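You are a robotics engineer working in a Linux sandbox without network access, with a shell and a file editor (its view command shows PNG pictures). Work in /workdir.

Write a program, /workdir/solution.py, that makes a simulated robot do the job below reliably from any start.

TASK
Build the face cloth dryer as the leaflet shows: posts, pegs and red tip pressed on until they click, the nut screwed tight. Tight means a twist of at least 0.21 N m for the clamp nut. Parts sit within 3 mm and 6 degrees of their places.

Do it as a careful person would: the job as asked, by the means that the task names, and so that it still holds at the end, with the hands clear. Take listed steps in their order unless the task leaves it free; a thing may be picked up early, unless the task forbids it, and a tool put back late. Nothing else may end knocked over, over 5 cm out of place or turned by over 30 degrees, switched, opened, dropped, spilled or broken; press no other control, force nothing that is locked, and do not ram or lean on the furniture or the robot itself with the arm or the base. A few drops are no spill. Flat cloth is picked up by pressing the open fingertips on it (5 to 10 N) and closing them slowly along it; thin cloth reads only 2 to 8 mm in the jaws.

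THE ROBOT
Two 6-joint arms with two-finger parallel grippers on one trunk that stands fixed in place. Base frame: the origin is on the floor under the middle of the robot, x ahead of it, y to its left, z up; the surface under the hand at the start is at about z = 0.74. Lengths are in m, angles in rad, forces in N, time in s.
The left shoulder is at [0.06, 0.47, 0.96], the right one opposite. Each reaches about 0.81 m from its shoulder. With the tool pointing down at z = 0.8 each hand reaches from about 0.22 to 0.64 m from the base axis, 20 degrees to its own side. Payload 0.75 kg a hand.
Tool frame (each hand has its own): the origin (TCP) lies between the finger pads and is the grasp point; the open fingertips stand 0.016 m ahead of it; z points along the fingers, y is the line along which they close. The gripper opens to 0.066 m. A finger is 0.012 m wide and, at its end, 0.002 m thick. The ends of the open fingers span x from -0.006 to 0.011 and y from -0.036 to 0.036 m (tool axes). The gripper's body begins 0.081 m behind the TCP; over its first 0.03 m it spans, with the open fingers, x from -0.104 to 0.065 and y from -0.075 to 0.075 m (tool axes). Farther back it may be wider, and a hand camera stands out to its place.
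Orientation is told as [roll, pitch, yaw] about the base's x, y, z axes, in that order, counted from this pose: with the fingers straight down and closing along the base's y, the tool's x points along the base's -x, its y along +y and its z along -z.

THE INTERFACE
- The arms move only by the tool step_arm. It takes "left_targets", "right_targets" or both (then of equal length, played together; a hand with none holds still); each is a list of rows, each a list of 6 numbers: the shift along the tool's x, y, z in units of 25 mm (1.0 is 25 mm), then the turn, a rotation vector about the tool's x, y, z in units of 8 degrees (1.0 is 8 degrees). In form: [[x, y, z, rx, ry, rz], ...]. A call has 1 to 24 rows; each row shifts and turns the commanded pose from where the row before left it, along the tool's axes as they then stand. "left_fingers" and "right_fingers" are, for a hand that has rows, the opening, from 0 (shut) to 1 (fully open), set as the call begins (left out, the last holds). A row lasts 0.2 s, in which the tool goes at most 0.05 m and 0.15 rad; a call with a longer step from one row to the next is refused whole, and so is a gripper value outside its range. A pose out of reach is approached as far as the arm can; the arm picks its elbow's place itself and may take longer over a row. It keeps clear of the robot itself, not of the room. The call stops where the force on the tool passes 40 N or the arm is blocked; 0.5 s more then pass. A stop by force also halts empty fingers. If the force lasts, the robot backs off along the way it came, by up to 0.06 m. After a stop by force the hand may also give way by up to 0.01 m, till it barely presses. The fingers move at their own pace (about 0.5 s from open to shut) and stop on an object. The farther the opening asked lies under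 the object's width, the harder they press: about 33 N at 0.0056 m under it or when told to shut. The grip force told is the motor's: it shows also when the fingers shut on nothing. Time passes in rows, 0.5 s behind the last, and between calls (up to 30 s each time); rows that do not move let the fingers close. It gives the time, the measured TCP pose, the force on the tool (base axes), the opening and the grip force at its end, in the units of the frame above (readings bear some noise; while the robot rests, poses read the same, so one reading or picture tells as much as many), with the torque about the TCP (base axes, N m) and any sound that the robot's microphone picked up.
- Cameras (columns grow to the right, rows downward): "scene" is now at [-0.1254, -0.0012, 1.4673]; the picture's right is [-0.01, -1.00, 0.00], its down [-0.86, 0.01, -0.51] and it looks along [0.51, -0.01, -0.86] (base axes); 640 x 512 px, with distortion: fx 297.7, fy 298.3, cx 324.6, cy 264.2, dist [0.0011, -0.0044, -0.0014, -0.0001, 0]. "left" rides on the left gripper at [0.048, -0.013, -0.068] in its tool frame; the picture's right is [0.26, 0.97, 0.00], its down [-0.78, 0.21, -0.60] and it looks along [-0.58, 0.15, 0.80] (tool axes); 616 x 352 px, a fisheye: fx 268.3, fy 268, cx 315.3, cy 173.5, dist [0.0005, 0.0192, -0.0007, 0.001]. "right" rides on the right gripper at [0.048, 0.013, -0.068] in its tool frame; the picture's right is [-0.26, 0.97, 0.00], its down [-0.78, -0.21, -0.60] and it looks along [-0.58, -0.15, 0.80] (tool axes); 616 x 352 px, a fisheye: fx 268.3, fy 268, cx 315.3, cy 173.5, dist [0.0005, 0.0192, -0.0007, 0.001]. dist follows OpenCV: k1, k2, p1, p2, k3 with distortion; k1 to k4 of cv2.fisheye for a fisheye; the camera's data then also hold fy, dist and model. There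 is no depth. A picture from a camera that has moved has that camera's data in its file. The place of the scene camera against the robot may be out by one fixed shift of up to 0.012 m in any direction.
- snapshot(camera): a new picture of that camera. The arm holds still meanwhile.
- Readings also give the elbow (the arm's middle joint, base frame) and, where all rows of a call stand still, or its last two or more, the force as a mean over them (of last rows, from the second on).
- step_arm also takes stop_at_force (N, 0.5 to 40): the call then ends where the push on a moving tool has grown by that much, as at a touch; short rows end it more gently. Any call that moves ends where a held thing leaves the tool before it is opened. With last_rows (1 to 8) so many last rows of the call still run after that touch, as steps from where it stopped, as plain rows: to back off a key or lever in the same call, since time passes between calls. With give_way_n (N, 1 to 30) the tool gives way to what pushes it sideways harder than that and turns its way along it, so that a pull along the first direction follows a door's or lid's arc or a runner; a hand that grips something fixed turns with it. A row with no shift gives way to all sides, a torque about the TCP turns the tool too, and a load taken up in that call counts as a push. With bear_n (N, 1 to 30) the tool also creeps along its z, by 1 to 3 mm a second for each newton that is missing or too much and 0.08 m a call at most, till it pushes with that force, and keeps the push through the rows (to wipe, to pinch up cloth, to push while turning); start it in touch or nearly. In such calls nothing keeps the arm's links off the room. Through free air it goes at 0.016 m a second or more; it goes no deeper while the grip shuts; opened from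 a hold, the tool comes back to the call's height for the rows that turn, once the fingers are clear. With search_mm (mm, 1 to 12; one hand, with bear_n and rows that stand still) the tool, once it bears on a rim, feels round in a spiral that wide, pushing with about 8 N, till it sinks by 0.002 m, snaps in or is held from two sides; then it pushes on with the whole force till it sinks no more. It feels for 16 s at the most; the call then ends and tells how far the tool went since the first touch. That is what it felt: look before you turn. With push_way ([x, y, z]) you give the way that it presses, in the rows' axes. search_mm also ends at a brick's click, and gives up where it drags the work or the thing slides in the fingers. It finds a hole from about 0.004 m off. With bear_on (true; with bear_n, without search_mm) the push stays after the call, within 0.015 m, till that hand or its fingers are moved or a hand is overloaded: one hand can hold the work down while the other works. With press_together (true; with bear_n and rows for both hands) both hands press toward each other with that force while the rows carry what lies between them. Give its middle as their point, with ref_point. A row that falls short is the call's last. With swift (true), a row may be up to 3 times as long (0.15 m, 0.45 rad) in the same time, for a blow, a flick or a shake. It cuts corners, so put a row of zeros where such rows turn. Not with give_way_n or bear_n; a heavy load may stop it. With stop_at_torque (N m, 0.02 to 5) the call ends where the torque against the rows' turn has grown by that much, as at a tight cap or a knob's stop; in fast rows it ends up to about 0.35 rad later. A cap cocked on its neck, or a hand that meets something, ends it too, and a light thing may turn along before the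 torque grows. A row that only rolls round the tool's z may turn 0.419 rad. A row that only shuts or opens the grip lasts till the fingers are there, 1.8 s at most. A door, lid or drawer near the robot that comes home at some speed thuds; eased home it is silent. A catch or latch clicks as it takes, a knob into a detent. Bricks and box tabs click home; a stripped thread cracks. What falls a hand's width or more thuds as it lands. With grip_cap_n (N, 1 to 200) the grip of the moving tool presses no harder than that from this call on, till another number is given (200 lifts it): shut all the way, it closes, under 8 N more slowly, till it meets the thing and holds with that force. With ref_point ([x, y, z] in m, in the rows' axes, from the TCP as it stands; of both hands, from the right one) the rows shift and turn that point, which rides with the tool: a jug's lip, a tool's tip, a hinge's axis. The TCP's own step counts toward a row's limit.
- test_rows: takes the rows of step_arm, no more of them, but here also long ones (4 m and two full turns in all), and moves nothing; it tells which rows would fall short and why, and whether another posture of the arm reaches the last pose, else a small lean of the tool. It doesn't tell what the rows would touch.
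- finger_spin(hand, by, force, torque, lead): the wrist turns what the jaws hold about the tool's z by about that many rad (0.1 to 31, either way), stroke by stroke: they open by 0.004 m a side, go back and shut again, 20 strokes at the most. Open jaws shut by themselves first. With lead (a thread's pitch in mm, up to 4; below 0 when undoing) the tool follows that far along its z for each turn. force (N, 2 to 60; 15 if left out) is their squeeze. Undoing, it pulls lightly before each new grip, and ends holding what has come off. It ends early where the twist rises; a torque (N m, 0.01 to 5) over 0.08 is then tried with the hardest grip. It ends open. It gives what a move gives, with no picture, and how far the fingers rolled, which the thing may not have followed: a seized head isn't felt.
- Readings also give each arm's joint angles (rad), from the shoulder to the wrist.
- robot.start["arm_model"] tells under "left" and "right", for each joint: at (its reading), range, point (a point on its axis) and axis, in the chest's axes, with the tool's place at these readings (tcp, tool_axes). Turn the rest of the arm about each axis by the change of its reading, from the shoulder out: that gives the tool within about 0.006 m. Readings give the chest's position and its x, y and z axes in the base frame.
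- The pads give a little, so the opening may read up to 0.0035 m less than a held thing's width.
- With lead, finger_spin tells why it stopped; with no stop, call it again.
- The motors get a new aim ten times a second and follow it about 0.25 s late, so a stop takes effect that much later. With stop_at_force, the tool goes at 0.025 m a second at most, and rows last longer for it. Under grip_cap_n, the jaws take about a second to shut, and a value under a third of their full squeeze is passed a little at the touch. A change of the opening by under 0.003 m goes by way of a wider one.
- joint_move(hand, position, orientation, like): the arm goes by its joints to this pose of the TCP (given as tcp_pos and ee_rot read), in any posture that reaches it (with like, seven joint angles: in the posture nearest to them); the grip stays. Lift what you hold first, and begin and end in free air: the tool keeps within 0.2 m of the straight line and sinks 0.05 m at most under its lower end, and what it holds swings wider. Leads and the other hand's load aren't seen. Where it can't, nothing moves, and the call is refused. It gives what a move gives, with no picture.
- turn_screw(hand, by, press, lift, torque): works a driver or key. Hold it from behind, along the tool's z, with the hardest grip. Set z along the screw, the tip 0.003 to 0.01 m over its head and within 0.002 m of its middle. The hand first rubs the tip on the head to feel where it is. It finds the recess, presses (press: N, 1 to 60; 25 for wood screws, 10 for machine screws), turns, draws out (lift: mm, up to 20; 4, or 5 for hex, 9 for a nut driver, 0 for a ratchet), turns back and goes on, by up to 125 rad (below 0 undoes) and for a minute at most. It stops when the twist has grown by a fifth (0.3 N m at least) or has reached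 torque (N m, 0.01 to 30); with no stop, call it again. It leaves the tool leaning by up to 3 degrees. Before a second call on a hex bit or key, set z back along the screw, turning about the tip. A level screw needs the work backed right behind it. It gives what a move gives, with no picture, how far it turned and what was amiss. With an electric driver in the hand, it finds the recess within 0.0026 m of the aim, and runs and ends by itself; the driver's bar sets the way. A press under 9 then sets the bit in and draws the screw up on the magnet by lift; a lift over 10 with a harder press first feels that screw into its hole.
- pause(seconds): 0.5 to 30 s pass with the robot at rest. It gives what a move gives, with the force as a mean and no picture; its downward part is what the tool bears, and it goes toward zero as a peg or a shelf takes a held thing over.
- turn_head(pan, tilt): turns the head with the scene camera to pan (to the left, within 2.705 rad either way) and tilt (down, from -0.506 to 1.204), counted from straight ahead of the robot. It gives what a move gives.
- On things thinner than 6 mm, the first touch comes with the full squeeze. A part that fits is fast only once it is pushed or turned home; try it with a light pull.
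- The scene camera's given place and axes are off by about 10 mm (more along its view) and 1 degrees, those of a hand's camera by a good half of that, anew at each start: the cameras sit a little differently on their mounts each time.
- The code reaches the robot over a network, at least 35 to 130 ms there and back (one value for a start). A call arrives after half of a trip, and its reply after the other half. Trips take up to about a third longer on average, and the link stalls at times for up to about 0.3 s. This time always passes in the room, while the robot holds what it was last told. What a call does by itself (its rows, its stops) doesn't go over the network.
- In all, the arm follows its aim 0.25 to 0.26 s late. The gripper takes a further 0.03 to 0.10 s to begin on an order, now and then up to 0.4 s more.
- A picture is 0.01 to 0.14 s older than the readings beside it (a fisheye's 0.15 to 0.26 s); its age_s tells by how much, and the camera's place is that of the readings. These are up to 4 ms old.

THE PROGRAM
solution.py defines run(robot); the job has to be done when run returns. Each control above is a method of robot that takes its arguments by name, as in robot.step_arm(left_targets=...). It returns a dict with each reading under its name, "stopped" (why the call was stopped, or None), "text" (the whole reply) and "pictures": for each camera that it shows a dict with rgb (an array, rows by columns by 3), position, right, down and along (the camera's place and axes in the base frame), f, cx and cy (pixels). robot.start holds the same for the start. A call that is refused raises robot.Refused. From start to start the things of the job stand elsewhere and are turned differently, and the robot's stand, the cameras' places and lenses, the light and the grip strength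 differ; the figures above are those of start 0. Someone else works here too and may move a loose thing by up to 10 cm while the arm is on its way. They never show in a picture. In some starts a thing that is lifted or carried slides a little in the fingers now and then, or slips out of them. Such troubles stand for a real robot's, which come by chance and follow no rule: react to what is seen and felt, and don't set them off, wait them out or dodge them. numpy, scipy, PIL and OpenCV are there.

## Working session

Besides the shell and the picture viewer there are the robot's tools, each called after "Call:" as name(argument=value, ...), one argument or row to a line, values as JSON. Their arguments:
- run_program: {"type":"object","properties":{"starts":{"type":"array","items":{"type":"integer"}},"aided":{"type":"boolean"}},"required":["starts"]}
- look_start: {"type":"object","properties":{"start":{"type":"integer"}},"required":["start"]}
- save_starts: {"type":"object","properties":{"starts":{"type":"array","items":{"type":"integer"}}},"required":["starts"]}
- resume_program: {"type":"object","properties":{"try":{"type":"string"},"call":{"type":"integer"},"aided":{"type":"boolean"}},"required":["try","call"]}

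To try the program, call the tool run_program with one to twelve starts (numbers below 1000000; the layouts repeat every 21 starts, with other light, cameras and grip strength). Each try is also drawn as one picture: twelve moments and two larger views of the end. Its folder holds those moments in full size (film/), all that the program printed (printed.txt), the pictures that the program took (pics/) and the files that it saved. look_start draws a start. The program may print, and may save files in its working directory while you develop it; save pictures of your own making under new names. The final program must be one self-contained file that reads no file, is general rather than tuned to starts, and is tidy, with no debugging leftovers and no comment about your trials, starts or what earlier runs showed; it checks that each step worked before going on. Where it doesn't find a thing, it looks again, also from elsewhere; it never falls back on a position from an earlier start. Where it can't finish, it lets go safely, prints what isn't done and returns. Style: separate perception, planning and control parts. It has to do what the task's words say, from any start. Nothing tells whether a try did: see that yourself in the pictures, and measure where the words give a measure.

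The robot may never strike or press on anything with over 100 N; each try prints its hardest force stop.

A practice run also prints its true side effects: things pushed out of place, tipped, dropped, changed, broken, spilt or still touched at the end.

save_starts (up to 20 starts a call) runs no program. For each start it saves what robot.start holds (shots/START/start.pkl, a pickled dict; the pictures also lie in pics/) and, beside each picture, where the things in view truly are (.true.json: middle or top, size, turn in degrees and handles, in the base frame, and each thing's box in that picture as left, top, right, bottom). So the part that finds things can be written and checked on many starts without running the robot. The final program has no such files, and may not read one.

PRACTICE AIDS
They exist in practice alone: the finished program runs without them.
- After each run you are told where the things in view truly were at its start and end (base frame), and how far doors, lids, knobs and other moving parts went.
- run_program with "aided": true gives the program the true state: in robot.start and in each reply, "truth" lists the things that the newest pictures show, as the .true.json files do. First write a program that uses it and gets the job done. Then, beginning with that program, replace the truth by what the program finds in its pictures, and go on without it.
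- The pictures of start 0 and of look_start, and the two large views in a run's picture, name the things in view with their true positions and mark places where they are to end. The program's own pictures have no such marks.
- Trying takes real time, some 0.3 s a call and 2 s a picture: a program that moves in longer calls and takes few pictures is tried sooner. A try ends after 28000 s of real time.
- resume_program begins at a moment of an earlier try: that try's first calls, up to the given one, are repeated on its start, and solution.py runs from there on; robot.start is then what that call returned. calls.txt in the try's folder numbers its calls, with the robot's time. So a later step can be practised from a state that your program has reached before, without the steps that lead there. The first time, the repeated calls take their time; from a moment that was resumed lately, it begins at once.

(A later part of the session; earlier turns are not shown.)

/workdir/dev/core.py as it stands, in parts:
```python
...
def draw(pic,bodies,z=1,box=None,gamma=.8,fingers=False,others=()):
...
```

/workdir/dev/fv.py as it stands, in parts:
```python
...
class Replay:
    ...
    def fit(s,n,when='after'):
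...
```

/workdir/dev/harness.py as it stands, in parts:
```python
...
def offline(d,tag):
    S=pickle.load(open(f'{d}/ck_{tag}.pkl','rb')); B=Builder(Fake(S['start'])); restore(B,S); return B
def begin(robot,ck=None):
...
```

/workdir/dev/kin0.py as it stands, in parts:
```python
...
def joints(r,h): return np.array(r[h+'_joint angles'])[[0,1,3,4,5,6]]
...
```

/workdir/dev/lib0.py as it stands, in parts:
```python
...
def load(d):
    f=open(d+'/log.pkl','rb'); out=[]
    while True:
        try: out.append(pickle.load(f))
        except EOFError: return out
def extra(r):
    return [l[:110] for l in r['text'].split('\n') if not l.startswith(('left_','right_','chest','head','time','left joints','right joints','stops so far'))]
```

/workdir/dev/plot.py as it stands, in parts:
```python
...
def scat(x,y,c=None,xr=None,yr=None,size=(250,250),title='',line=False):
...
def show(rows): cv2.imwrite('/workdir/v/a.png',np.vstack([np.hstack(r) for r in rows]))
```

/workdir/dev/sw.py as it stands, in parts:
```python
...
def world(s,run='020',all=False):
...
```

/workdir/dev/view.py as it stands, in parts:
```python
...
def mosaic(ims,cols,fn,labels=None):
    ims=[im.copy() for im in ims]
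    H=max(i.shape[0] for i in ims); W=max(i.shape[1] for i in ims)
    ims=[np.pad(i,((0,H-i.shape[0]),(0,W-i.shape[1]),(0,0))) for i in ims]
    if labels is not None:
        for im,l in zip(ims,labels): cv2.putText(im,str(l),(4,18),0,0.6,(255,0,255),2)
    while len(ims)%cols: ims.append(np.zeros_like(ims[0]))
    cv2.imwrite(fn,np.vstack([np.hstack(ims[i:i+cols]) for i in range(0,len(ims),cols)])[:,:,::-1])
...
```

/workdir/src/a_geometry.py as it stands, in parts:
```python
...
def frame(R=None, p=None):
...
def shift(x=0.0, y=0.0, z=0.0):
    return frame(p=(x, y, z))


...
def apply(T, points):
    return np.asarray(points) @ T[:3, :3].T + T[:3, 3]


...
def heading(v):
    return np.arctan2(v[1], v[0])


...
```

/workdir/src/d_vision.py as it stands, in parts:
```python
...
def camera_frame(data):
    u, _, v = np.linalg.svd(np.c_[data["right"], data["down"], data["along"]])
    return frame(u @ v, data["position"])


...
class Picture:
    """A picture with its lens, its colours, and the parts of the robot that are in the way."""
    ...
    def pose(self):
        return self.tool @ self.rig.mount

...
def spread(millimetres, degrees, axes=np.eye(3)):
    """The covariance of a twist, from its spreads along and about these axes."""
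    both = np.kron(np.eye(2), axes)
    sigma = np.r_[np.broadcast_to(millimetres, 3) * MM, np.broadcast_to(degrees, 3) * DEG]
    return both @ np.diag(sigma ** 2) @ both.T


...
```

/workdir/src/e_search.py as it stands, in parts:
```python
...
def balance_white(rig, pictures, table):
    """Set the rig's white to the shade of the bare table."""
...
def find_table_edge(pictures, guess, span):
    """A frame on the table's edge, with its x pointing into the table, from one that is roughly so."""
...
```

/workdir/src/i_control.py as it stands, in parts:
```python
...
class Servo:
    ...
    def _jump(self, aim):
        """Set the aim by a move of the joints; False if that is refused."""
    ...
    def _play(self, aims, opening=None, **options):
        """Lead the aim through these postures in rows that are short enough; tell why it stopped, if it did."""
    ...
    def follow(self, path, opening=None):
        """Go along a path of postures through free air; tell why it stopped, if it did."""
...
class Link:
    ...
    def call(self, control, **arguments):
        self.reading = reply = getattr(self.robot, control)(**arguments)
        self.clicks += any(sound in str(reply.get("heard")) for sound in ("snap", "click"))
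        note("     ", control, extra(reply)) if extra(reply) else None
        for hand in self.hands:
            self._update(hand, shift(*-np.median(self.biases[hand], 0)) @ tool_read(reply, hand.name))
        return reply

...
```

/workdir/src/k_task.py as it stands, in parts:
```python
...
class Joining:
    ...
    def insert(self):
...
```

```bash
cd /workdir/dev; cat > t65.py <<'E'
from harness import *
from plot import *
D=pickle.load(open('/workdir/v/jd.pkl','rb'))
P=[(a,b) for a,b in zip(D,D[1:]) if b['n']==a['n']+1 and a['h']==b['h'] and a['ok'] and b['ok'] and a['tag']=='' and b['tag'] in('','before') and b['rows']<24 and a['rows']<24 and abs(b['q'][4])>.5 and not b['fing'] and not a['fing']]
R=[[],[]]
for j in range(6):
    e=np.array([[(b['a']-a['a'])[j],(b['q']-b['q0'])[j],np.sign((a['q']-a['q0'])[j])*(abs((a['q']-a['q0'])[j])>1.5e-3)*1e-3,np.abs(b['q']-b['q0']).max(),b['rows']*1e-3] for a,b in P])*1e3
    s=e[:,3]<25; sg=np.where(e[:,2]==0,1,e[:,2]); w=40 if j in(1,2) else 20
    k=s&(e[:,2]!=0)
    R[0].append(scat((e[:,0]*sg)[k],(e[:,1]*sg)[k],e[k,3],(-w,w),(-20,20),title='j%d dq/daim (+ = same way)'%j))
    k=(e[:,0]*e[:,2]>1); R[1].append(scat(np.log10(e[k,3]),(e[:,1]-e[:,0])[k],e[k,4],(0,3),(-20,20),title='dq-daim/log move'))
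show(R)
E
python t65.py
```

```text
(no output)
```

View /workdir/v/a.png

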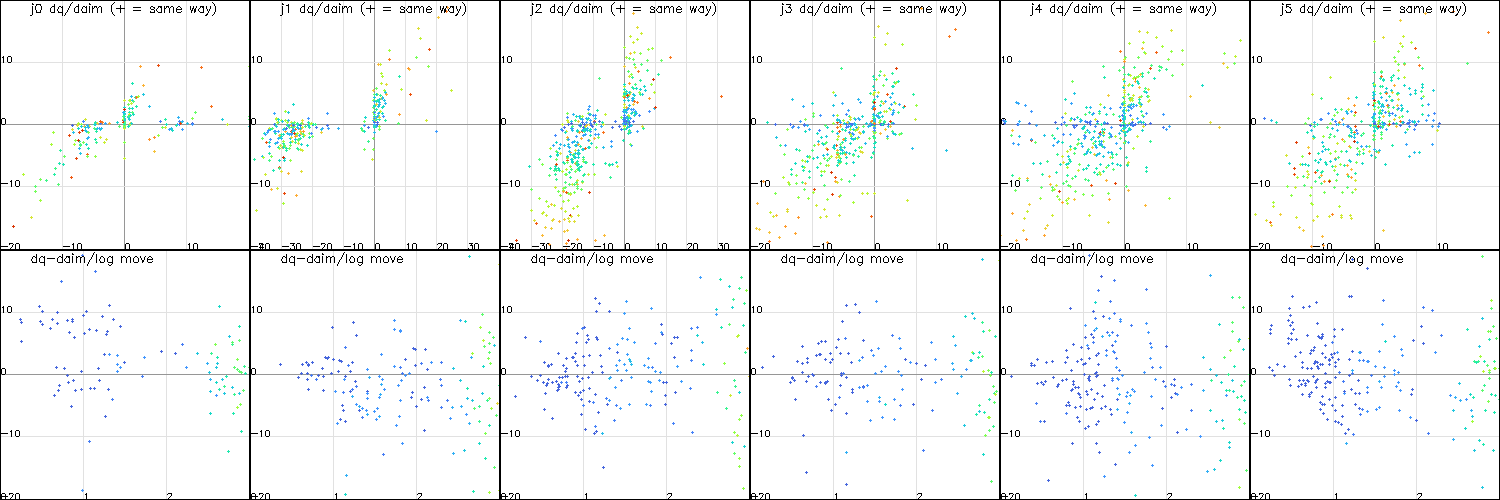

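```bash
cat > /workdir/solution.py <<'F'
import sys; sys.path.insert(0,'/workdir/dev')
from harness import *
def run(robot):
    B=begin(robot); h=B.world.hands[0]; sv=B.servos[h]; out=[]
    q0=np.array([-0.9,0.15,1.55,0.3,0.9,0.4]); sv.follow([h.rest]); sv.follow([q0])
    def rec(tag): out.append((tag,B.link.reading['time'],h.joints.copy(),np.delete(B.link.reading['left_joint angles'],2),B.link.reading['left_force']))
    def rows(r,**k): B.link.call('step_arm',left_targets=np.array(r,float).tolist(),**k)
    Z=np.zeros(6)
    for i in range(5): rows([Z,Z]); rec('zero')
    for A in (0.05,0.3,1,3,10):
        for i in range(8): d=np.array([0,A/25,0,0,0,0]); rows([d,-d,Z]); rec('y%g'%A)
    for A in (0.05,0.5):
        for i in range(8): d=np.array([0,0,0,0,0,A/8]); rows([d,-d,Z]); rec('roll%g'%A)
    for i in range(8): d=np.array([0,.01,0,0,0,0]); rows([d,-d]*8+[Z]); rec('many')
    for i in range(8): d=np.array([0,.04,0,0,0,0]); rows([d,-d,Z],stop_at_force=30); rec('slow')
    base=sv.aim.copy()
    for i in range(8): sv._jump(base); rec('jump0')
    for i in range(12): sv._jump(base+np.array([1,1,1,1,1,1])*2e-3*(i+1)); rec('jump+2')
    for i in range(12): sv._play([sv.aim+2e-3]*2); rec('rows+2')
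    for i in range(8): sv._jump(base+.1); sv._jump(base); rec('jumpback')
    for i in range(8): sv._play([base+.1]*2); sv._play([base]*2); rec('rowsback')
    for i in range(4): B.link.call('pause',seconds=3); rec('pause')
    pickle.dump(out,open('exp.pkl','wb'))
F
```

```text
(no output)
```

Call:
run_program(
  starts=[0],
)

```text
start 0: the program ran to its end; ended at 209 s after 148 calls; force stops 0; side effects: none; picture: runs/022_start0/film.png
truly, at the start (base frame, m): dryer foot middle [0.587, -0.046, 0.758], turned -85.0 degrees; drip dish middle [0.577, 0.288, 0.757], turned 2.0 degrees; arm hub middle [0.663, 0.113, 0.766], turned 81.0 degrees; dryer arm middle [0.403, -0.279, 0.753], turned -86.0 degrees; dryer arm middle [0.343, -0.253, 0.745], turned 91.0 degrees; dryer arm middle [0.451, -0.291, 0.753], turned 148.0 degrees; dryer arm middle [0.319, -0.477, 0.742], turned -56.0 degrees; dryer arm middle [0.621, -0.257, 0.753], turned -68.0 degrees; dryer arm middle [0.404, -0.095, 0.745], turned -131.0 degrees; hub cover middle [0.467, 0.147, 0.756], turned 58.0 degrees; short post middle [0.468, 0.335, 0.814], turned -90.0 degrees; post coupler middle [0.416, 0.026, 0.759], turned -106.0 degrees; threaded post middle [0.468, 0.275, 0.829], turned -90.0 degrees; hanging peg middle [0.628, -0.379, 0.755], turned 73.0 degrees; hanging peg middle [0.558, -0.197, 0.747], turned 14.0 degrees; hanging peg middle [0.625, -0.2, 0.747], turned 67.0 degrees
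truly, at the end (base frame, m): dryer foot middle [0.587, -0.046, 0.758], turned -85.0 degrees; drip dish middle [0.577, 0.288, 0.757], turned 2.0 degrees; arm hub middle [0.663, 0.113, 0.766], turned 81.0 degrees; dryer arm middle [0.403, -0.279, 0.753], turned -86.0 degrees; dryer arm middle [0.343, -0.253, 0.745], turned 91.0 degrees; dryer arm middle [0.451, -0.291, 0.753], turned 148.0 degrees; dryer arm middle [0.319, -0.477, 0.742], turned -56.0 degrees; dryer arm middle [0.621, -0.257, 0.753], turned -68.0 degrees; dryer arm middle [0.404, -0.095, 0.745], turned -131.0 degrees; hub cover middle [0.467, 0.147, 0.756], turned 58.0 degrees; short post middle [0.468, 0.335, 0.814], turned -90.0 degrees; post coupler middle [0.416, 0.026, 0.759], turned -106.0 degrees; threaded post middle [0.468, 0.275, 0.829], turned -90.0 degrees; hanging peg middle [0.628, -0.379, 0.755], turned 73.0 degrees; hanging peg middle [0.558, -0.197, 0.747], turned 14.0 degrees; hanging peg middle [0.625, -0.2, 0.747], turned 67.0 degrees
```

```bash
cd /workdir/dev; cat > t66.py <<'E'
import pickle,glob,numpy as np
np.set_printoptions(precision=1,suppress=True,linewidth=200)
O=pickle.load(open(sorted(glob.glob('/workdir/runs/*/exp.pkl'))[-1],'rb')); q=np.array([o[2] for o in O])*1e3; dq=np.diff(q,axis=0,prepend=q[:1]); t=np.diff([o[1] for o in O],prepend=0)
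for tag in dict.fromkeys(o[0] for o in O):
    k=np.flatnonzero([o[0]==tag for o in O])[1:]
    print('%-9s t %.1f'%(tag,t[k].mean()),'mean dq',dq[k].mean(0),'sd dq',dq[k].std(0),'sd q',q[k].std(0))
E
python t66.py
```

```text
zero      t 1.0 mean dq [-0.1 -0.  -0.1  0.4 -0.5 -0.5] sd dq [0.5 0.3 0.7 1.5 1.  1.2] sd q [0.3 0.2 0.4 1.  1.2 1.1]
y0.05     t 1.2 mean dq [ 0.7  0.7 -1.  -0.4  0.1  1.3] sd dq [1.4 1.5 1.4 1.  0.6 2.1] sd q [0.3 0.3 1.  0.7 0.5 1.1]
y0.3      t 1.2 mean dq [ 0.1 -0.   0.1  0.  -0.5  0.1] sd dq [0.3 0.4 0.8 0.7 1.1 0.1] sd q [0.1 0.4 0.7 0.5 0.6 0.3]
y1        t 1.2 mean dq [-0.   0.1 -0.2  0.1  0.4  0.1] sd dq [0.6 0.3 0.9 2.1 1.3 2.1] sd q [0.4 0.4 0.9 1.3 1.5 1.5]
y3        t 1.3 mean dq [ 0.2 -0.  -0.   0.1 -0.2 -0.2] sd dq [0.8 0.2 0.7 1.7 0.6 2.5] sd q [0.9 0.2 0.5 1.2 0.9 1.8]
y10       t 1.2 mean dq [ 0.1  0.5 -0.   0.  -0.4  0. ] sd dq [2.  1.6 3.4 1.5 2.2 2.6] sd q [1.9 0.6 3.1 1.2 1.8 2.3]
roll0.05  t 1.2 mean dq [-0.1 -0.1  0.7  0.2 -0.3 -0.2] sd dq [0.5 0.4 1.4 0.7 1.3 0.4] sd q [0.5 0.3 0.7 0.7 0.5 0.7]
roll0.5   t 1.2 mean dq [-0.   0.  -0.2  0.1 -0.1  0.2] sd dq [0.3 0.2 0.5 0.8 0.5 0.2] sd q [0.1 0.1 0.4 0.5 0.5 0.2]
many      t 4.1 mean dq [-0.3 -0.2  0.4  0.6 -0.2 -0.6] sd dq [0.6 0.2 0.4 1.3 0.6 2. ] sd q [0.8 0.4 0.6 1.5 0.5 1.7]
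slow      t 1.2 mean dq [ 0. -0. -0. -0.  0.  0.] sd dq [0.  0.  0.2 0.  0.2 0.1] sd q [0.  0.  0.2 0.1 0.2 0.1]
jump0     t 0.8 mean dq [-0.   0.  -0.1  0.   0.  -0. ] sd dq [0.1 0.1 0.1 0.  0.  0.1] sd q [0.1 0.1 0.2 0.  0.1 0.1]
jump+2    t 0.8 mean dq [1.9 1.3 1.9 2.  1.2 1.8] sd dq [1.7 1.4 1.5 3.5 2.4 3.2] sd q [5.4 4.9 7.1 8.5 4.5 4.6]
rows+2    t 1.0 mean dq [1.8 2.5 1.5 2.1 1.8 2.1] sd dq [2.2 1.8 2.8 2.2 2.7 3.2] sd q [6.4 8.7 5.2 7.7 6.4 7.9]
jumpback  t 1.9 mean dq [-0.1  0.2 -0.4 -0.5  0.7 -0.6] sd dq [1.8 1.7 3.1 5.4 4.6 6.8] sd q [1.2 1.1 1.9 3.1 3.1 4.6]
rowsback  t 2.9 mean dq [-0.7 -0.7  0.3  0.4  1.4 -0.6] sd dq [4.2 6.8 7.6 3.5 4.6 6.1] sd q [2.6 4.8 6.7 2.3 5.5 3.4]
pause     t 3.6 mean dq [ 0.1 -1.3 -1.2 -0.9 -0.2  0.7] sd dq [0.6 0.7 0.8 1.7 0.5 1.9] sd q [0.4 0.9 1.  0.8 0.2 0.9]
```

```bash
cat > /workdir/solution.py <<'F'
import sys; sys.path.insert(0,'/workdir/dev')
from harness import *
def run(robot):
    B=begin(robot); h=B.world.hands[0]; sv=B.servos[h]; out=[]
    q0=np.array([-0.9,0.15,1.55,0.3,0.9,0.4]); sv.follow([h.rest]); sv.follow([q0])
    def rec(tag): out.append((tag,B.link.reading['time'],h.joints.copy(),sv.aim.copy(),B.link.reading['left_force'],B.link.reading['stopped']))
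    base=sv.aim.copy(); S=dict(stop_at_force=40)
    for rep in range(2):
      for tag,k in (('plain',{}),('slow',S)):
        sv._jump(base-.03)
        for i in range(16): sv._play([sv.aim+4e-3]*2,**k); rec(tag+'+4 %d'%rep if i>3 else 'x')
      sv._jump(base-.03)
      for i in range(16): sv._jump(sv.aim+4e-3); rec('jump+4 %d'%rep if i>3 else 'x')
    sv._jump(base)
    for i in range(9): sv._play([base-.04],**S); sv._play([base]*2,**S); rec('slowback')
    for i in range(9): sv._play([base-.04]); sv._play([base]*2); rec('plainback')
    for i in range(9): sv._play([base-.04]); sv._play([base-.04+.005*k for k in range(1,9)]+[base]); rec('fineback')
    for i in range(9): sv._play([base-.04]); sv._jump(base); rec('jumpback')
    pickle.dump(out,open('exp.pkl','wb'))
F
```

```text
(no output)
```

Call:
run_program(
  starts=[0],
)

```text
start 0: the program ran to its end; ended at 229 s after 178 calls; force stops 0; side effects: none; picture: runs/023_start0/film.png
truly, at the start (base frame, m): dryer foot middle [0.587, -0.046, 0.758], turned -85.0 degrees; drip dish middle [0.577, 0.288, 0.757], turned 2.0 degrees; arm hub middle [0.663, 0.113, 0.766], turned 81.0 degrees; dryer arm middle [0.403, -0.279, 0.753], turned -86.0 degrees; dryer arm middle [0.343, -0.253, 0.745], turned 91.0 degrees; dryer arm middle [0.451, -0.291, 0.753], turned 148.0 degrees; dryer arm middle [0.319, -0.477, 0.742], turned -56.0 degrees; dryer arm middle [0.621, -0.257, 0.753], turned -68.0 degrees; dryer arm middle [0.404, -0.095, 0.745], turned -131.0 degrees; hub cover middle [0.467, 0.147, 0.756], turned 58.0 degrees; short post middle [0.468, 0.335, 0.814], turned -90.0 degrees; post coupler middle [0.416, 0.026, 0.759], turned -106.0 degrees; threaded post middle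 [0.468, 0.275, 0.829], turned -90.0 degrees; hanging peg middle [0.628, -0.379, 0.755], turned 73.0 degrees; hanging peg middle [0.558, -0.197, 0.747], turned 14.0 degrees; hanging peg middle [0.625, -0.2, 0.747], turned 67.0 degrees
truly, at the end (base frame, m): dryer foot middle [0.587, -0.046, 0.758], turned -85.0 degrees; drip dish middle [0.577, 0.288, 0.757], turned 2.0 degrees; arm hub middle [0.663, 0.113, 0.766], turned 81.0 degrees; dryer arm middle [0.403, -0.279, 0.753], turned -86.0 degrees; dryer arm middle [0.343, -0.253, 0.745], turned 91.0 degrees; dryer arm middle [0.451, -0.291, 0.753], turned 148.0 degrees; dryer arm middle [0.319, -0.477, 0.742], turned -56.0 degrees; dryer arm middle [0.621, -0.257, 0.753], turned -68.0 degrees; dryer arm middle [0.404, -0.095, 0.745], turned -131.0 degrees; hub cover middle [0.467, 0.147, 0.756], turned 58.0 degrees; short post middle [0.468, 0.335, 0.814], turned -90.0 degrees; post coupler middle [0.416, 0.026, 0.759], turned -106.0 degrees; threaded post middle [0.468, 0.275, 0.829], turned -90.0 degrees; hanging peg middle [0.628, -0.379, 0.755], turned 73.0 degrees; hanging peg middle [0.558, -0.197, 0.747], turned 14.0 degrees; hanging peg middle [0.625, -0.2, 0.747], turned 67.0 degrees
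```

```bash
cd /workdir/dev; cat > t66.py <<'E'
import pickle,glob,numpy as np
from plot import *
np.set_printoptions(precision=1,suppress=True,linewidth=200)
O=pickle.load(open(sorted(glob.glob('/workdir/runs/*/exp.pkl'))[-1],'rb')); q=np.array([o[3]-o[2] for o in O])*1e3; dq=np.diff(q,axis=0,prepend=q[:1]); t=np.diff([o[1] for o in O],prepend=0)
tags=list(dict.fromkeys(o[0] for o in O))
for tag in tags[1:]:
    k=np.flatnonzero([o[0]==tag for o in O])[1:]
    print('%-9s t %.1f'%(tag,t[k].mean()),'trail',q[k].mean(0),'sd',q[k].std(0),'sd step',dq[k].std(0),{O[i][5] for i in k})
im=[scat(np.arange(len(q)),q[:,j],[tags.index(o[0])*3%7 for o in O],yr=(-22,18),size=(500,200),line=True) for j in range(6)]
show([im[:3],im[3:]])
E
python t66.py
```

```text
plain+4 0 t 1.0 trail [ 0.6 -5.7 -1.4  5.7 -0.6 -2.7] sd [1.4 2.5 3.2 3.1 3.8 3.3] sd step [2.2 2.8 3.5 4.4 5.7 5.6] {None}
slow+4 0  t 1.0 trail [ 2.2 -9.5  7.3  4.8 -5.4 -3.3] sd [2.  2.  2.5 3.5 2.8 3.9] sd step [2.8 2.9 3.1 5.  3.8 5.9] {None}
jump+4 0  t 0.9 trail [ 1.7 -8.   3.9  5.2 -3.3 -3.3] sd [1.3 1.5 2.7 2.4 3.3 3.7] sd step [2.3 2.6 4.3 3.4 4.9 6.1] {None}
plain+4 1 t 1.0 trail [-0.  -9.3  3.7  6.1 -1.8 -4.7] sd [2.1 1.7 3.5 3.  3.3 3.7] sd step [2.9 2.2 3.5 4.7 4.4 5.9] {None}
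slow+4 1  t 1.0 trail [  1.5 -10.3   3.    5.8  -2.7  -2.8] sd [1.4 2.8 4.5 2.8 4.4 2.9] sd step [2.3 3.4 5.5 4.  5.6 4. ] {None}
jump+4 1  t 0.9 trail [ 1.7 -7.1  2.4  5.  -2.1 -2.3] sd [1.3 1.3 2.  1.6 2.7 3.4] sd step [2.  2.5 2.8 2.6 3.7 4.7] {None}
slowback  t 5.5 trail [ 0.4 -5.   1.   6.8 -1.2 -3.8] sd [ 2.   6.1 10.3  2.1  5.1  2.8] sd step [ 3.3  8.3 15.8  2.8  8.5  4.4] {None}
plainback t 2.3 trail [ 2.3 -7.4  3.9  3.  -1.6  1.6] sd [4.2 3.  4.  4.3 3.2 6.8] sd step [ 6.8  5.7  7.7  5.9  5.8 10.6] {None}
fineback  t 3.5 trail [ 3.2 -7.7  7.3  6.2 -6.9 -3.4] sd [1.  3.2 4.3 2.1 2.3 2.3] sd step [1.4 3.2 2.9 3.  2.4 4.1] {None}
jumpback  t 1.9 trail [ 0.3 -7.   4.6  4.4 -0.1  2.1] sd [0.9 1.  2.5 1.9 3.1 1.3] sd step [2.  1.7 4.3 4.8 5.2 3.6] {None}
```

View /workdir/v/a.png

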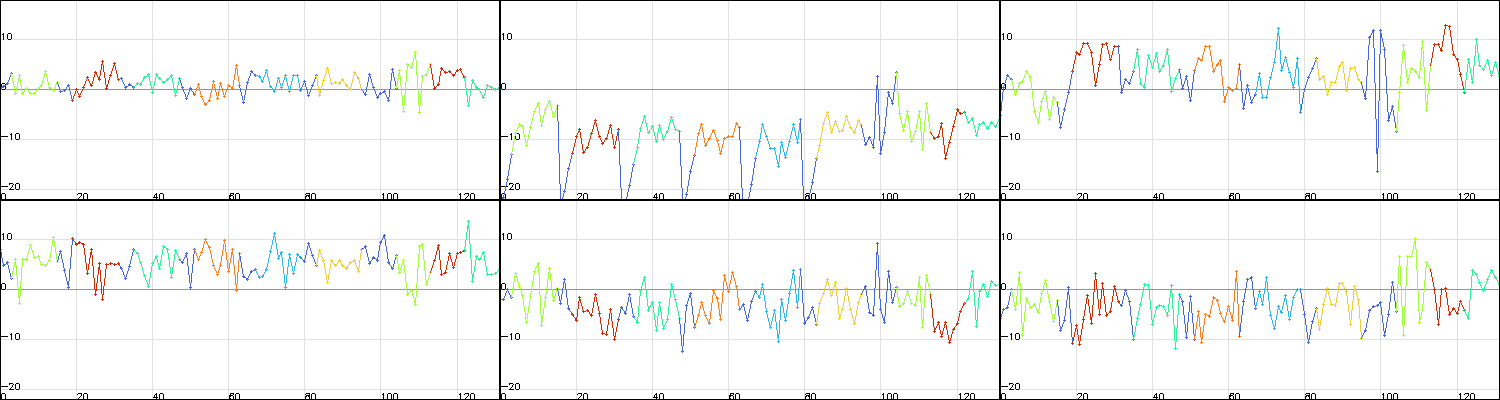

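```bash
cd /workdir/dev; cat > t67.py <<'E'
import re,glob,numpy as np
from plot import *
E=dict(dish=24,short=22,coupler=16,threaded=16,hub=34.4,arm=15.9,cover=27,nut=24.5); T={}
for d in sorted(glob.glob('/workdir/runs/021*')):
    for l in open(d+'/notes.txt'):
        w=l.split(']',1)[-1].split()
        if not w: continue
        if w[0]=='grip': name=w[1]
        if w[0] in('before','lower','stir'):
            v=np.array(re.findall(r'-?\d+\.\d*',l.split(w[0])[1]),float); v[2]-=E[name]
            if w[0]=='before': T.setdefault(name,[]).append([d[-1],v])
            else: T[name][-1].append(v)
for n,rs in T.items():
    print(n,' | '.join('%s b%.1f l%.1f z%s'%(r[0],np.hypot(*r[1][:2]),np.hypot(*r[2][:2]),','.join('%.1f'%v[2] for v in r[2:])) for r in (rs if len(rs)<19 else rs[:14]+rs[-3:])))
E
python t67.py
```

```text
dish 0 b1.7 l0.6 z-7.9 | 2 b0.3 l1.3 z-3.9 | 4 b1.8 l1.6 z-3.3,-4.2 | 5 b0.1 l1.0 z-5.9 | 6 b1.3 l0.4 z-5.1
short 0 b1.8 l4.3 z0.1,0.1,0.1 | 0 b0.9 l0.6 z-1.0,-0.7,-0.7 | 0 b0.7 l5.4 z0.4,0.4,0.6 | 0 b1.3 l2.7 z-0.7,-1.0,-0.9 | 0 b1.3 l2.0 z-1.2,-1.5,-1.6 | 0 b2.7 l2.8 z0.2,0.2,0.5 | 0 b1.4 l0.3 z-6.5 | 2 b2.7 l2.6 z1.0,0.9,0.6 | 2 b0.7 l1.5 z0.6,0.5,-3.8 | 4 b1.3 l3.7 z-1.2,-1.0,-1.0 | 4 b0.1 l1.6 z-0.8,-0.9,-1.0 | 4 b0.2 l0.9 z-0.9,-1.1,-1.2 | 4 b0.7 l2.4 z-0.8,-0.9,-1.3 | 4 b1.3 l0.0 z-4.5 | 5 b0.1 l0.1 z-5.7 | 6 b0.9 l0.7 z-8.6
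coupler 0 b0.3 l0.6 z-6.5 | 2 b0.9 l1.7 z-2.7,-3.8 | 4 b0.5 l2.8 z-1.2,-1.1,-0.7 | 4 b0.5 l1.4 z-1.9,-1.7,-1.4 | 4 b0.3 l1.5 z-0.5,-0.5,-0.6 | 4 b0.2 l1.6 z-2.6,-2.2,-2.3 | 4 b0.3 l0.9 z-0.9,-0.7,-0.8 | 4 b0.3 l2.3 z0.0,-0.1,0.0 | 4 b1.2 l1.9 z-0.3,-0.3,-0.3 | 4 b1.0 l2.2 z0.2,0.0,0.0 | 4 b0.4 l0.7 z-0.8,-0.9,-1.2 | 4 b0.1 l1.3 z-0.4,-1.0,-0.8 | 4 b0.6 l0.6 z-0.6,-1.3,-1.4 | 4 b0.5 l1.0 z-0.8,-1.1,-1.2 | 5 b0.4 l0.4 z-2.1,-2.8,-3.3 | 5 b0.4 l0.5 z-4.0 | 6 b0.4 l2.0 z-6.3
threaded 0 b0.5 l4.1 z0.7,0.6,0.5 | 0 b1.5 l2.4 z0.4,-1.4,-3.4 | 0 b2.9 l1.0 z-10.0 | 2 b1.4 l0.1 z-6.7 | 4 b0.2 l1.7 z-0.4,-4.4 | 6 b3.4 l5.2 z0.7,0.9,0.9 | 6 b0.4 l1.8 z-2.1,-4.6
hub 0 b1.6 l0.3 z-6.3 | 2 b0.9 l0.3 z0.6,-9.6 | 4 b0.4 l0.6 z-4.3 | 4 b0.6 l1.7 z0.6,0.5,0.5 | 4 b0.5 l1.4 z1.5,1.5,1.2 | 4 b0.5 l0.8 z1.3,0.9,0.8 | 4 b0.4 l0.7 z1.4,1.4,1.3 | 4 b0.1 l0.8 z-3.3,-7.7 | 6 b1.3 l4.3 z0.2,0.1,0.3 | 6 b0.4 l0.4 z-5.0
arm 0 b0.1 l1.6 z-0.4,-4.2 | 0 b0.3 l0.5 z0.0,-0.8,-0.8 | 0 b0.2 l1.0 z-0.3,-0.5,-0.6 | 0 b0.5 l1.3 z-1.1,-0.8,-0.6 | 0 b0.6 l0.7 z-0.9,-0.5,-0.4 | 2 b1.3 l0.2 z-0.6,-7.5 | 2 b1.7 l2.3 z0.4,-0.2,-7.4 | 4 b0.4 l1.8 z-1.4,-2.8,-2.8 | 4 b0.3 l1.4 z-2.0,-2.5,-2.5 | 4 b0.6 l0.6 z-1.8,-2.0,-2.1 | 4 b0.3 l0.8 z-1.7,-9.2 | 4 b0.2 l1.0 z-3.4,-7.5 | 6 b1.7 l1.4 z-7.2 | 6 b0.4 l0.6 z-6.4
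cover 2 b0.1 l1.4 z1.0,-6.7 | 4 b0.5 l0.4 z-4.1 | 6 b0.1 l0.1 z-3.2,-5.5
nut 2 b0.1 l1.1 z0.4,0.2,0.1 | 4 b0.2 l0.1 z2.8,2.6,-7.3 | 4 b0.4 l0.5 z1.7,1.6,-7.0 | 4 b0.4 l1.7 z-2.6,-7.3 | 4 b0.2 l0.5 z-5.3 | 6 b1.6 l1.3 z1.4,-4.2
```

```bash
cd /workdir/runs; cut -c1-125 021_start8/notes.txt | grep -v "ferry inf" | head -36; echo; grep -vE "ferry inf|joint|before|lower|stir" 021_start5/notes.txt | cut -c1-125 | sed -n '2,46p'
```

```text
[47 90s 36c]  search ['peg'] [ 0.296 -0.654] [0.782 0.529]
[76 181s 38c] CHECK survey
[76 181s 38c] site [ 0.396 -0.136  0.74 ] from [ 0.407 -0.102  0.739] [0.693, 0.474]
[76 181s 38c]  tidy dish [0.619 0.238 0.757] later 1.6
[79 188s 38c]   look dish 0.88 [ 0.2 -0.3  0.2  0.   0.3  0. ]
[84 194s 39c]   grip dish left miss [1.7 0.8 2.1] width 38.1/40.6
[91 206s 39c]       step_arm ['heard: thud']
[92 206s 39c]  tidy dish [0.432 0.561 0.749] later 1.4
[95 209s 39c]   look dish 0.07 [ 0.3  0.2 -0.   0.5 -0.5 -0.1]
[95 209s 39c] CHECK trouble95
[95 209s 39c] !! trying again: the dish is not where it was seen
[95 209s 39c]  search ['dish'] [0.296 0.421] [0.572 0.529]
[113 236s 39c]  search ['dish'] [ 0.296 -0.654] [0.782 0.529]
[145 299s 40c]  search ['dish'] [ 0.296 -0.654] [0.782 0.529]
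[177 362s 41c] site [ 0.396 -0.136  0.74 ] from [ 0.407 -0.102  0.739] [0.693, 0.474]
[177 362s 42c]  tidy arm [ 0.642 -0.085  0.745] later 10.2
[179 371s 46c]   look arm 0.89 [ 1.8  0.3 -0.6  0.9 -0.8 -0.3]
[184 377s 46c]   grip arm right miss [-0.7  1.3  0. ] width 8.6/9.9
[194 391s 47c]  tidy cover [0.475 0.442 0.749] later inf
[194 391s 48c]   ferry 0.23 + 0.22
[196 397s 49c]   look cover 0.99 [ 0.3  0.6 -2.2  0.4  0.5  0. ]
[202 404s 49c]   grip cover left miss [0.5 0.8 0.2] width 37.2/36.4
[211 420s 49c]  tidy cover [0.453 0.033 0.746] later 1.6
[219 434s 50c]   look cover 0.77 [ 2.1  1.   1.5  1.  -1.1  0.6]
[224 440s 50c]   grip cover right miss [0.3 0.1 0.2] width 36.1/36.4
[232 454s 50c]  tidy nut [0.323 0.301 0.747] later inf
[232 454s 56c]   ferry 0.17 + 0.04
[234 464s 56c]   look nut 0.81 [ 0.  -0.4  0.1 -0.7 -1.9  2.4]
[239 470s 56c]   grip nut left miss [0.5 0.3 0.5] width 30.6/31.0
[247 483s 56c]  tidy nut [ 0.468 -0.005  0.747] later inf
[251 494s 57c]   look nut 0.92 [ 1.4  0.7  0.3  4.6 -1.1 -0. ]
[256 500s 57c]   grip nut right miss [0.7 1.1 0.3] width 30.4/31.0
[264 513s 58c]  tidy red tip [0.533 0.045 0.748] later 1.2
[266 519s 59c]   look red tip 0.96 [-1.5 -0.3  0.9 -4.   0.1 -0.4]
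[273 527s 59c]   grip red tip left miss [2.4 0.3 1.6] width 16.7/17.0
[284 546s 60c]   look foot 0.71 [-0.3  0.3 -0.4 -0.1 -0.   0.3]

[46 85s 35c] site [0.344 0.065 0.74 ] from [ 0.518 -0.012  0.74 ] [0.495, 0.606]
[46 85s 36c]  tidy arm [0.337 0.025 0.745] lane
[48 120s 37c]   look arm 0.88 [-0.2  0.3  0.2  0.7  0.1 -0.4]
[52 125s 37c]   grip arm left miss [-0.5  0.1  0.6] width 9.0/9.9
[60 137s 38c]  tidy cover [0.366 0.158 0.757] lane
[64 144s 38c]   look cover 0.74 [-0.4 -0.2 -0.6 -1.2 -1.2 -0.1]
[69 150s 38c]   grip cover left miss [-0.7  0.1 -1. ] width 37.2/36.4
[81 170s 40c]   look foot 0.83 [ 1.   1.4  0.4  0.6 -0.8  1.9]
[86 176s 40c]   grip foot right miss [-0.1 -0.9  0.2] width 29.2/29.2
[89 184s 40c]       step_arm ['stopped in row 6 (right hand): the arm was blocked; the commanded pose is now the measured one
[91 186s 40c] CHECK trouble91
[91 186s 40c] !! trying again: the right hand is blocked
[91 186s 40c] site [0.344 0.065 0.74 ] from [0.393 0.038 0.741] [0.495, 0.606]
[97 201s 43c]   look foot 0.81 [ 0.2  0.4 -0.4 -0.5  0.4 -0.1]
[102 207s 43c]   grip foot left miss [-0.5 -0.3  0.4] width 29.5/29.2
[113 219s 43c]   foot 0.83 [0.351 0.07  0.74 ]
[116 221s 43c]   look foot 0.89 [-0.3  0.2 -0.3  0.   0.  -4.2]
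[122 228s 43c]   grip foot left miss [ 0.2 -0.2  1.1] width 29.7/29.2
[133 238s 43c]   foot 0.89 [0.35 0.07 0.74]
[136 241s 44c]   look foot 0.83 [ 0.2 -0.3 -0.1 -0.1  0.2  0. ]
[139 245s 44c]   grip foot left miss [-0.2 -0.4  0.9] width 29.1/29.2
[150 255s 44c]   foot 0.80 [0.35 0.07 0.74]
[153 257s 44c]   look foot 0.83 [ 0.  -0.1 -0.2 -0.   0.1 -0.3]
[157 262s 44c]   grip foot left miss [-0.6 -0.1  0.7] width 29.2/29.2
[168 272s 44c]   foot 0.80 [0.349 0.07  0.74 ]
[171 274s 44c]   look foot 0.84 [0.5 0.1 0.  0.  0.1 0.6]
[176 280s 44c]   grip foot left miss [-0.9 -0.6  0.4] width 28.9/29.2
[187 290s 44c]   foot 0.85 [0.349 0.07  0.74 ]
[190 292s 45c]   look foot 0.83 [ 1.  -0.2 -0.   0.  -0.1  0.1]
[195 298s 45c]   grip foot left miss [-0.3 -0.7  0.3] width 29.3/29.2
[206 308s 45c]   foot 0.84 [0.349 0.07  0.74 ]
[209 311s 45c]   look foot 0.86 [ 0.7 -0.4  0.   0.   0.   0.6]
[214 317s 45c]   grip foot left miss [0.4 0.9 0.1] width 29.0/29.2
[225 327s 45c]   foot 0.82 [0.35  0.069 0.74 ]
[228 329s 45c]   look foot 0.85 [ 0.1  0.1 -0.1  0.   0.1 -0.8]
[231 333s 45c]   grip foot left miss [ 0.3 -0.2  0.6] width 28.8/29.2
[242 344s 45c]   foot 0.84 [0.349 0.069 0.74 ]
[242 344s 45c] CHECK trouble242
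[242 344s 45c] !! trying again: the foot could not be brought to its place
[242 344s 45c] site [0.344 0.065 0.74 ] from [0.349 0.069 0.74 ] [0.495, 0.606]
[245 348s 48c]   look foot 0.84 [ 0.2 -0.6 -0.4 -0.   0.1  0.4]
[249 353s 48c]   grip foot left miss [ 1.4 -0.5  0. ] width 28.6/29.2
[260 363s 48c]   foot 0.84 [0.349 0.069 0.74 ]
[263 365s 48c]   look foot 0.85 [ 0.5 -0.4 -0.2 -0.1  0.   0.4]
[267 370s 48c]   grip foot left miss [0.5 0.1 0.7] width 28.8/29.2
```

```bash
cd /workdir/runs; grep -E "^\[(8[4-9]|9[01]) " 021_start8/notes.txt | cut -c1-200; grep -E "tidy|grip|foot|site|!!" 021_start8/notes.txt | sed -n '22,60p' | cut -c1-110; grep "grip dish" 021*/notes.txt | cut -c10-120; cd ../dev; python - <<'E'
from harness import *
L=load('/workdir/runs/021_start8')
for n in range(84,92): r=L[n][2]; print(n,L[n][0],len(L[n][1].get('left_targets',[])),r.get('left_tcp_pos'),r.get('left_opening'),r.get('left_force'))
E
```

```text
[84 194s 39c]   grip dish left miss [1.7 0.8 2.1] width 38.1/40.6
[91 206s 39c]       step_arm ['heard: thud']
[302 564s 60c]   look foot 0.67 [-0.1 -0.2 -0.3  0.2 -0.2  0.7]
[306 569s 60c]   grip foot right miss [-1.  -0.1 -0.4] width 29.4/29.2
[317 580s 61c]   foot 0.70 [ 0.392 -0.131  0.739]
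[320 582s 61c]   look foot 0.73 [-0.4 -0.7 -0.3 -0.1  0.1  2.4]
[327 590s 61c]   grip foot right miss [-1.3  0.5 -1.4] width 29.5/29.2
[338 601s 61c]   foot 0.82 [ 0.391 -0.131  0.739]
[341 603s 61c]   look foot 0.84 [-0.3  0.  -0.4  0.   0.   0.9]
[348 612s 61c]   grip foot right miss [-1.2  0.7 -1.2] width 28.8/29.2
[359 622s 61c]   foot 0.79 [ 0.391 -0.132  0.739]
[362 624s 62c]   look foot 0.81 [-0.3 -0.1 -0.1  0.   0.  -1.4]
[369 633s 62c]   grip foot right miss [ 0.2 -0.2  1.8] width 29.0/29.2
[380 643s 62c]   foot 0.81 [ 0.392 -0.131  0.739]
[383 646s 62c]   look foot 0.80 [-0.2 -0.4 -0.6 -0.   0.  -0.9]
[390 654s 62c]   grip foot right miss [ 0.2 -0.4  1.1] width 28.8/29.2
[401 664s 62c]   foot 0.80 [ 0.392 -0.133  0.739]
[401 664s 65c]  tidy peg [ 0.587 -0.219  0.751] later 1.8
[405 674s 65c] !! trying again: the peg is not where it was seen
[506 874s 71c] site [ 0.392 -0.133  0.739] from [ 0.392 -0.133  0.739] [0.688, 0.473]
[506 874s 74c] CHECK foot
[506 874s 75c] !! trying again: no dish is to be found
[583 1026s 78c] !! trying again: no dish is to be found
[658 1181s 81c] !! trying again: no dish is to be found
[732 1336s 84c] !! trying again: no dish is to be found
[818 1499s 88c] !! trying again: no dish is to be found
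0/notes.txt:[215 418s 57c]   grip dish left miss [0.3 0.  1.7] width 39.1/40.6
2/notes.txt:[181 328s 53c]   grip dish left miss [-0.6  1.3  0.6] width 38.7/40.6
4/notes.txt:[195 342s 54c]   grip dish left miss [-0.5 -0.2  0.3] width 38.8/40.6
5/notes.txt:[456 563s 57c]   grip dish left miss [-1.  -0.3  0.3] width 38.7/40.6
5/notes.txt:[486 623s 59c]   grip dish left miss [-0.3  0.  -0.2] width 38.7/40.6
5/notes.txt:[514 678s 61c]   grip dish left miss [-0.1  0.9 -0.2] width 39.0/40.6
6/notes.txt:[227 332s 44c]   grip dish left miss [-0.4 -1.3  0.7] width 39.0/40.6
8/notes.txt:[84 194s 39c]   grip dish left miss [1.7 0.8 2.1] width 38.1/40.6
84 step_arm 1 [0.6176, 0.2329, 0.7745] 0.0381 [15.0, -7.1, 0.1]
85 step_arm 5 [0.6172, 0.2332, 0.811] 0.0381 [2.1, -0.1, -7.3]
86 step_arm 9 [0.6339, 0.4504, 0.9673] 0.0381 [12.7, -1.4, -1.0]
87 step_arm 11 [0.4394, 0.5543, 0.7992] 0.0381 [7.5, 0.0, -5.2]
88 step_arm 4 [0.4386, 0.5546, 0.7739] 0.0381 [1.8, 0.4, 2.6]
89 step_arm 5 [0.4384, 0.5546, 0.7663] 0.0381 [1.4, -0.8, 9.7]
90 step_arm 1 [0.4382, 0.5544, 0.7648] 0.0501 [0.2, 0.0, 3.5]
91 step_arm 5 [0.4454, 0.5422, 0.8045] 0.0501 [0.7, 1.3, -6.2]
```

View /workdir/runs/021_start8/film.png

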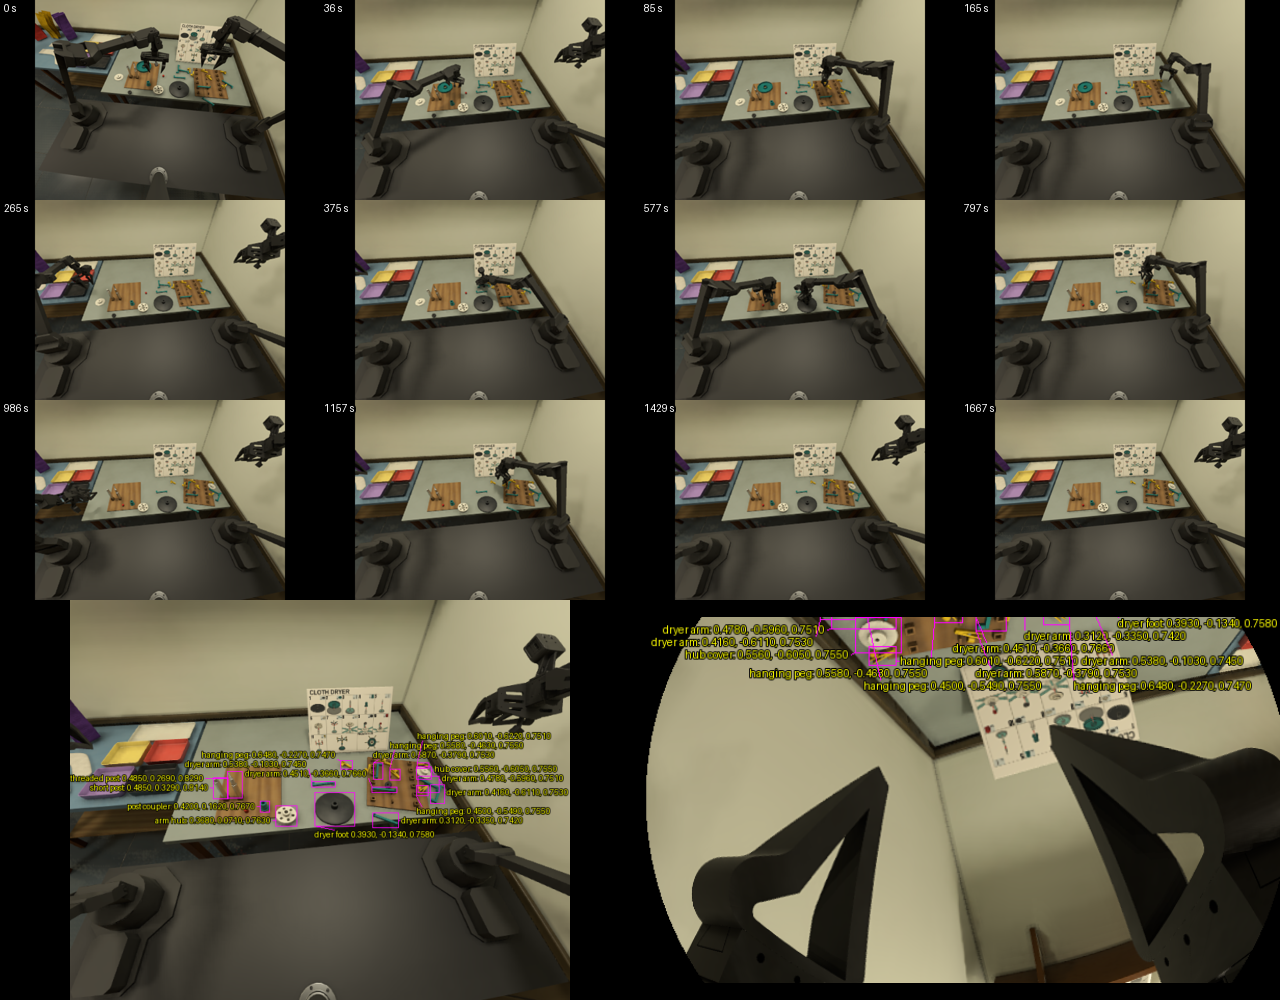

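```bash
cd /workdir/dev; python - <<'E'
from fv import *
R=Replay('021_start8')
for n in range(398,410):
    name,k,r=R.call(n); print(n,name,[h for h in('left','right') if h+'_targets' in k],r.get('right_tcp_pos'),r.get('right_force'),extra(r))
ims=[]
for n in (194,401,405):
    if n==194: continue
    f,pics,b=R.fit(n); ims.append(draw(pics[0],[R.B.world.rack,R.B.world.foot],1))
mosaic(ims,2,'/workdir/v/a.png',[401,405])
for s in (0,2,4,5,6,8):
    R=Replay('021_start%d'%s); B=offline(R.d,'survey'); W=B.world
    n=next(i for i,c in enumerate(R.L) if c[1].get('camera')=='scene'); d=R.L[n][2]['pictures']['scene']; p=Picture(d,Rig(camera_frame(d))); balance_white(p.rig,[p],.74)
    Fit([p],{b:spread(.1,.01) for b in(W.board,W.rack)},rigs=[p.rig],steady=True).run((12,8,5,3),(2,1.5))
    e=find_table_edge([p],W.table.pose@shift(0,1.2)@frame(rz(-np.pi/2)),(-.4,-.03))
    print(s,W.table.pose[:2,3],heading(W.table.pose[:3,0]),None if e is None else apply(inv(W.table.pose),e[:3,3]))
E
sed -n '/^def find_table_edge/,/^class /p' ../src/e_search.py | head -40
```

```text
398 step_arm ['right'] [0.3985, -0.1304, 0.7688] [-2.0, -1.9, 2.2] []
399 step_arm ['right'] [0.3993, -0.1303, 0.7686] [-2.7, -1.9, 1.3] []
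400 step_arm ['right'] [0.4066, -0.1275, 0.8045] [1.0, 0.5, -5.7] []
401 snapshot [] None None ['taken']
402 step_arm ['right'] [0.4694, -0.1425, 0.8683] [-10.4, -9.6, -0.4] []
403 step_arm ['right'] [0.5796, -0.2082, 0.8147] [-10.3, -7.4, 2.6] []
404 step_arm ['right'] [0.5799, -0.2081, 0.8145] [-13.1, -8.6, 1.7] []
405 snapshot [] None None ['taken']
406 step_arm ['left'] [0.5801, -0.2078, 0.8146] [-11.5, -7.5, 2.7] []
407 step_arm ['left'] [0.5804, -0.2079, 0.8144] [-10.2, -7.9, 2.0] []
408 step_arm ['left'] [0.5804, -0.2079, 0.8144] [-9.3, -6.5, 0.9] []
409 snapshot [] None None ['taken']
0 [ 0.3   -0.678] -0.004 None
2 [ 0.258 -0.626] 0.004 None
4 [ 0.255 -0.727] -0.002564102564102564 None
5 [ 0.254 -0.623] 0.0 None
6 [ 0.262 -0.62 ] 0.008695652173913045 None
8 [ 0.308 -0.674] 0.004347826086956522 None
def find_table_edge(pictures, guess, span):
    """A frame on the table's edge, with its x pointing into the table, from one that is roughly so."""
    plane = grid([-0.1, span[0], 0], [0.1, span[1], 0], 2 * MM)[:, ::10, 0]
    shows, sees = np.zeros(plane.shape[:2]), np.full(plane.shape[:2], 1e-3)
    for picture in pictures:
        pixels = picture.project(apply(guess, plane.reshape(-1, 3))).reshape(*plane.shape[:2], 2)
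        shade = picture.lookup(picture.luma_chroma[..., 0], pixels) / picture.rig.white.mean()
        sees += picture.lookup(picture.clear, pixels)
        shows += picture.lookup(picture.clear, pixels) * ramp(shade, 0.4, 0.7)
    total = np.cumsum(shows / sees, 0)
    step = (total[16:] - 2 * total[8:-8] + total[:-16]) / 8 * (sees[:-16] > 0.5)
    x, y, _ = plane[step.argmax(0) + 8, np.arange(plane.shape[1])][step.max(0) > 0.4].T
    if len(x) < 6:
        return None
    slope = theilslopes(x, y)[0]
    return guess @ frame(rz(-slope), (np.median(x - slope * y), 0, 0))


class Finder:
```

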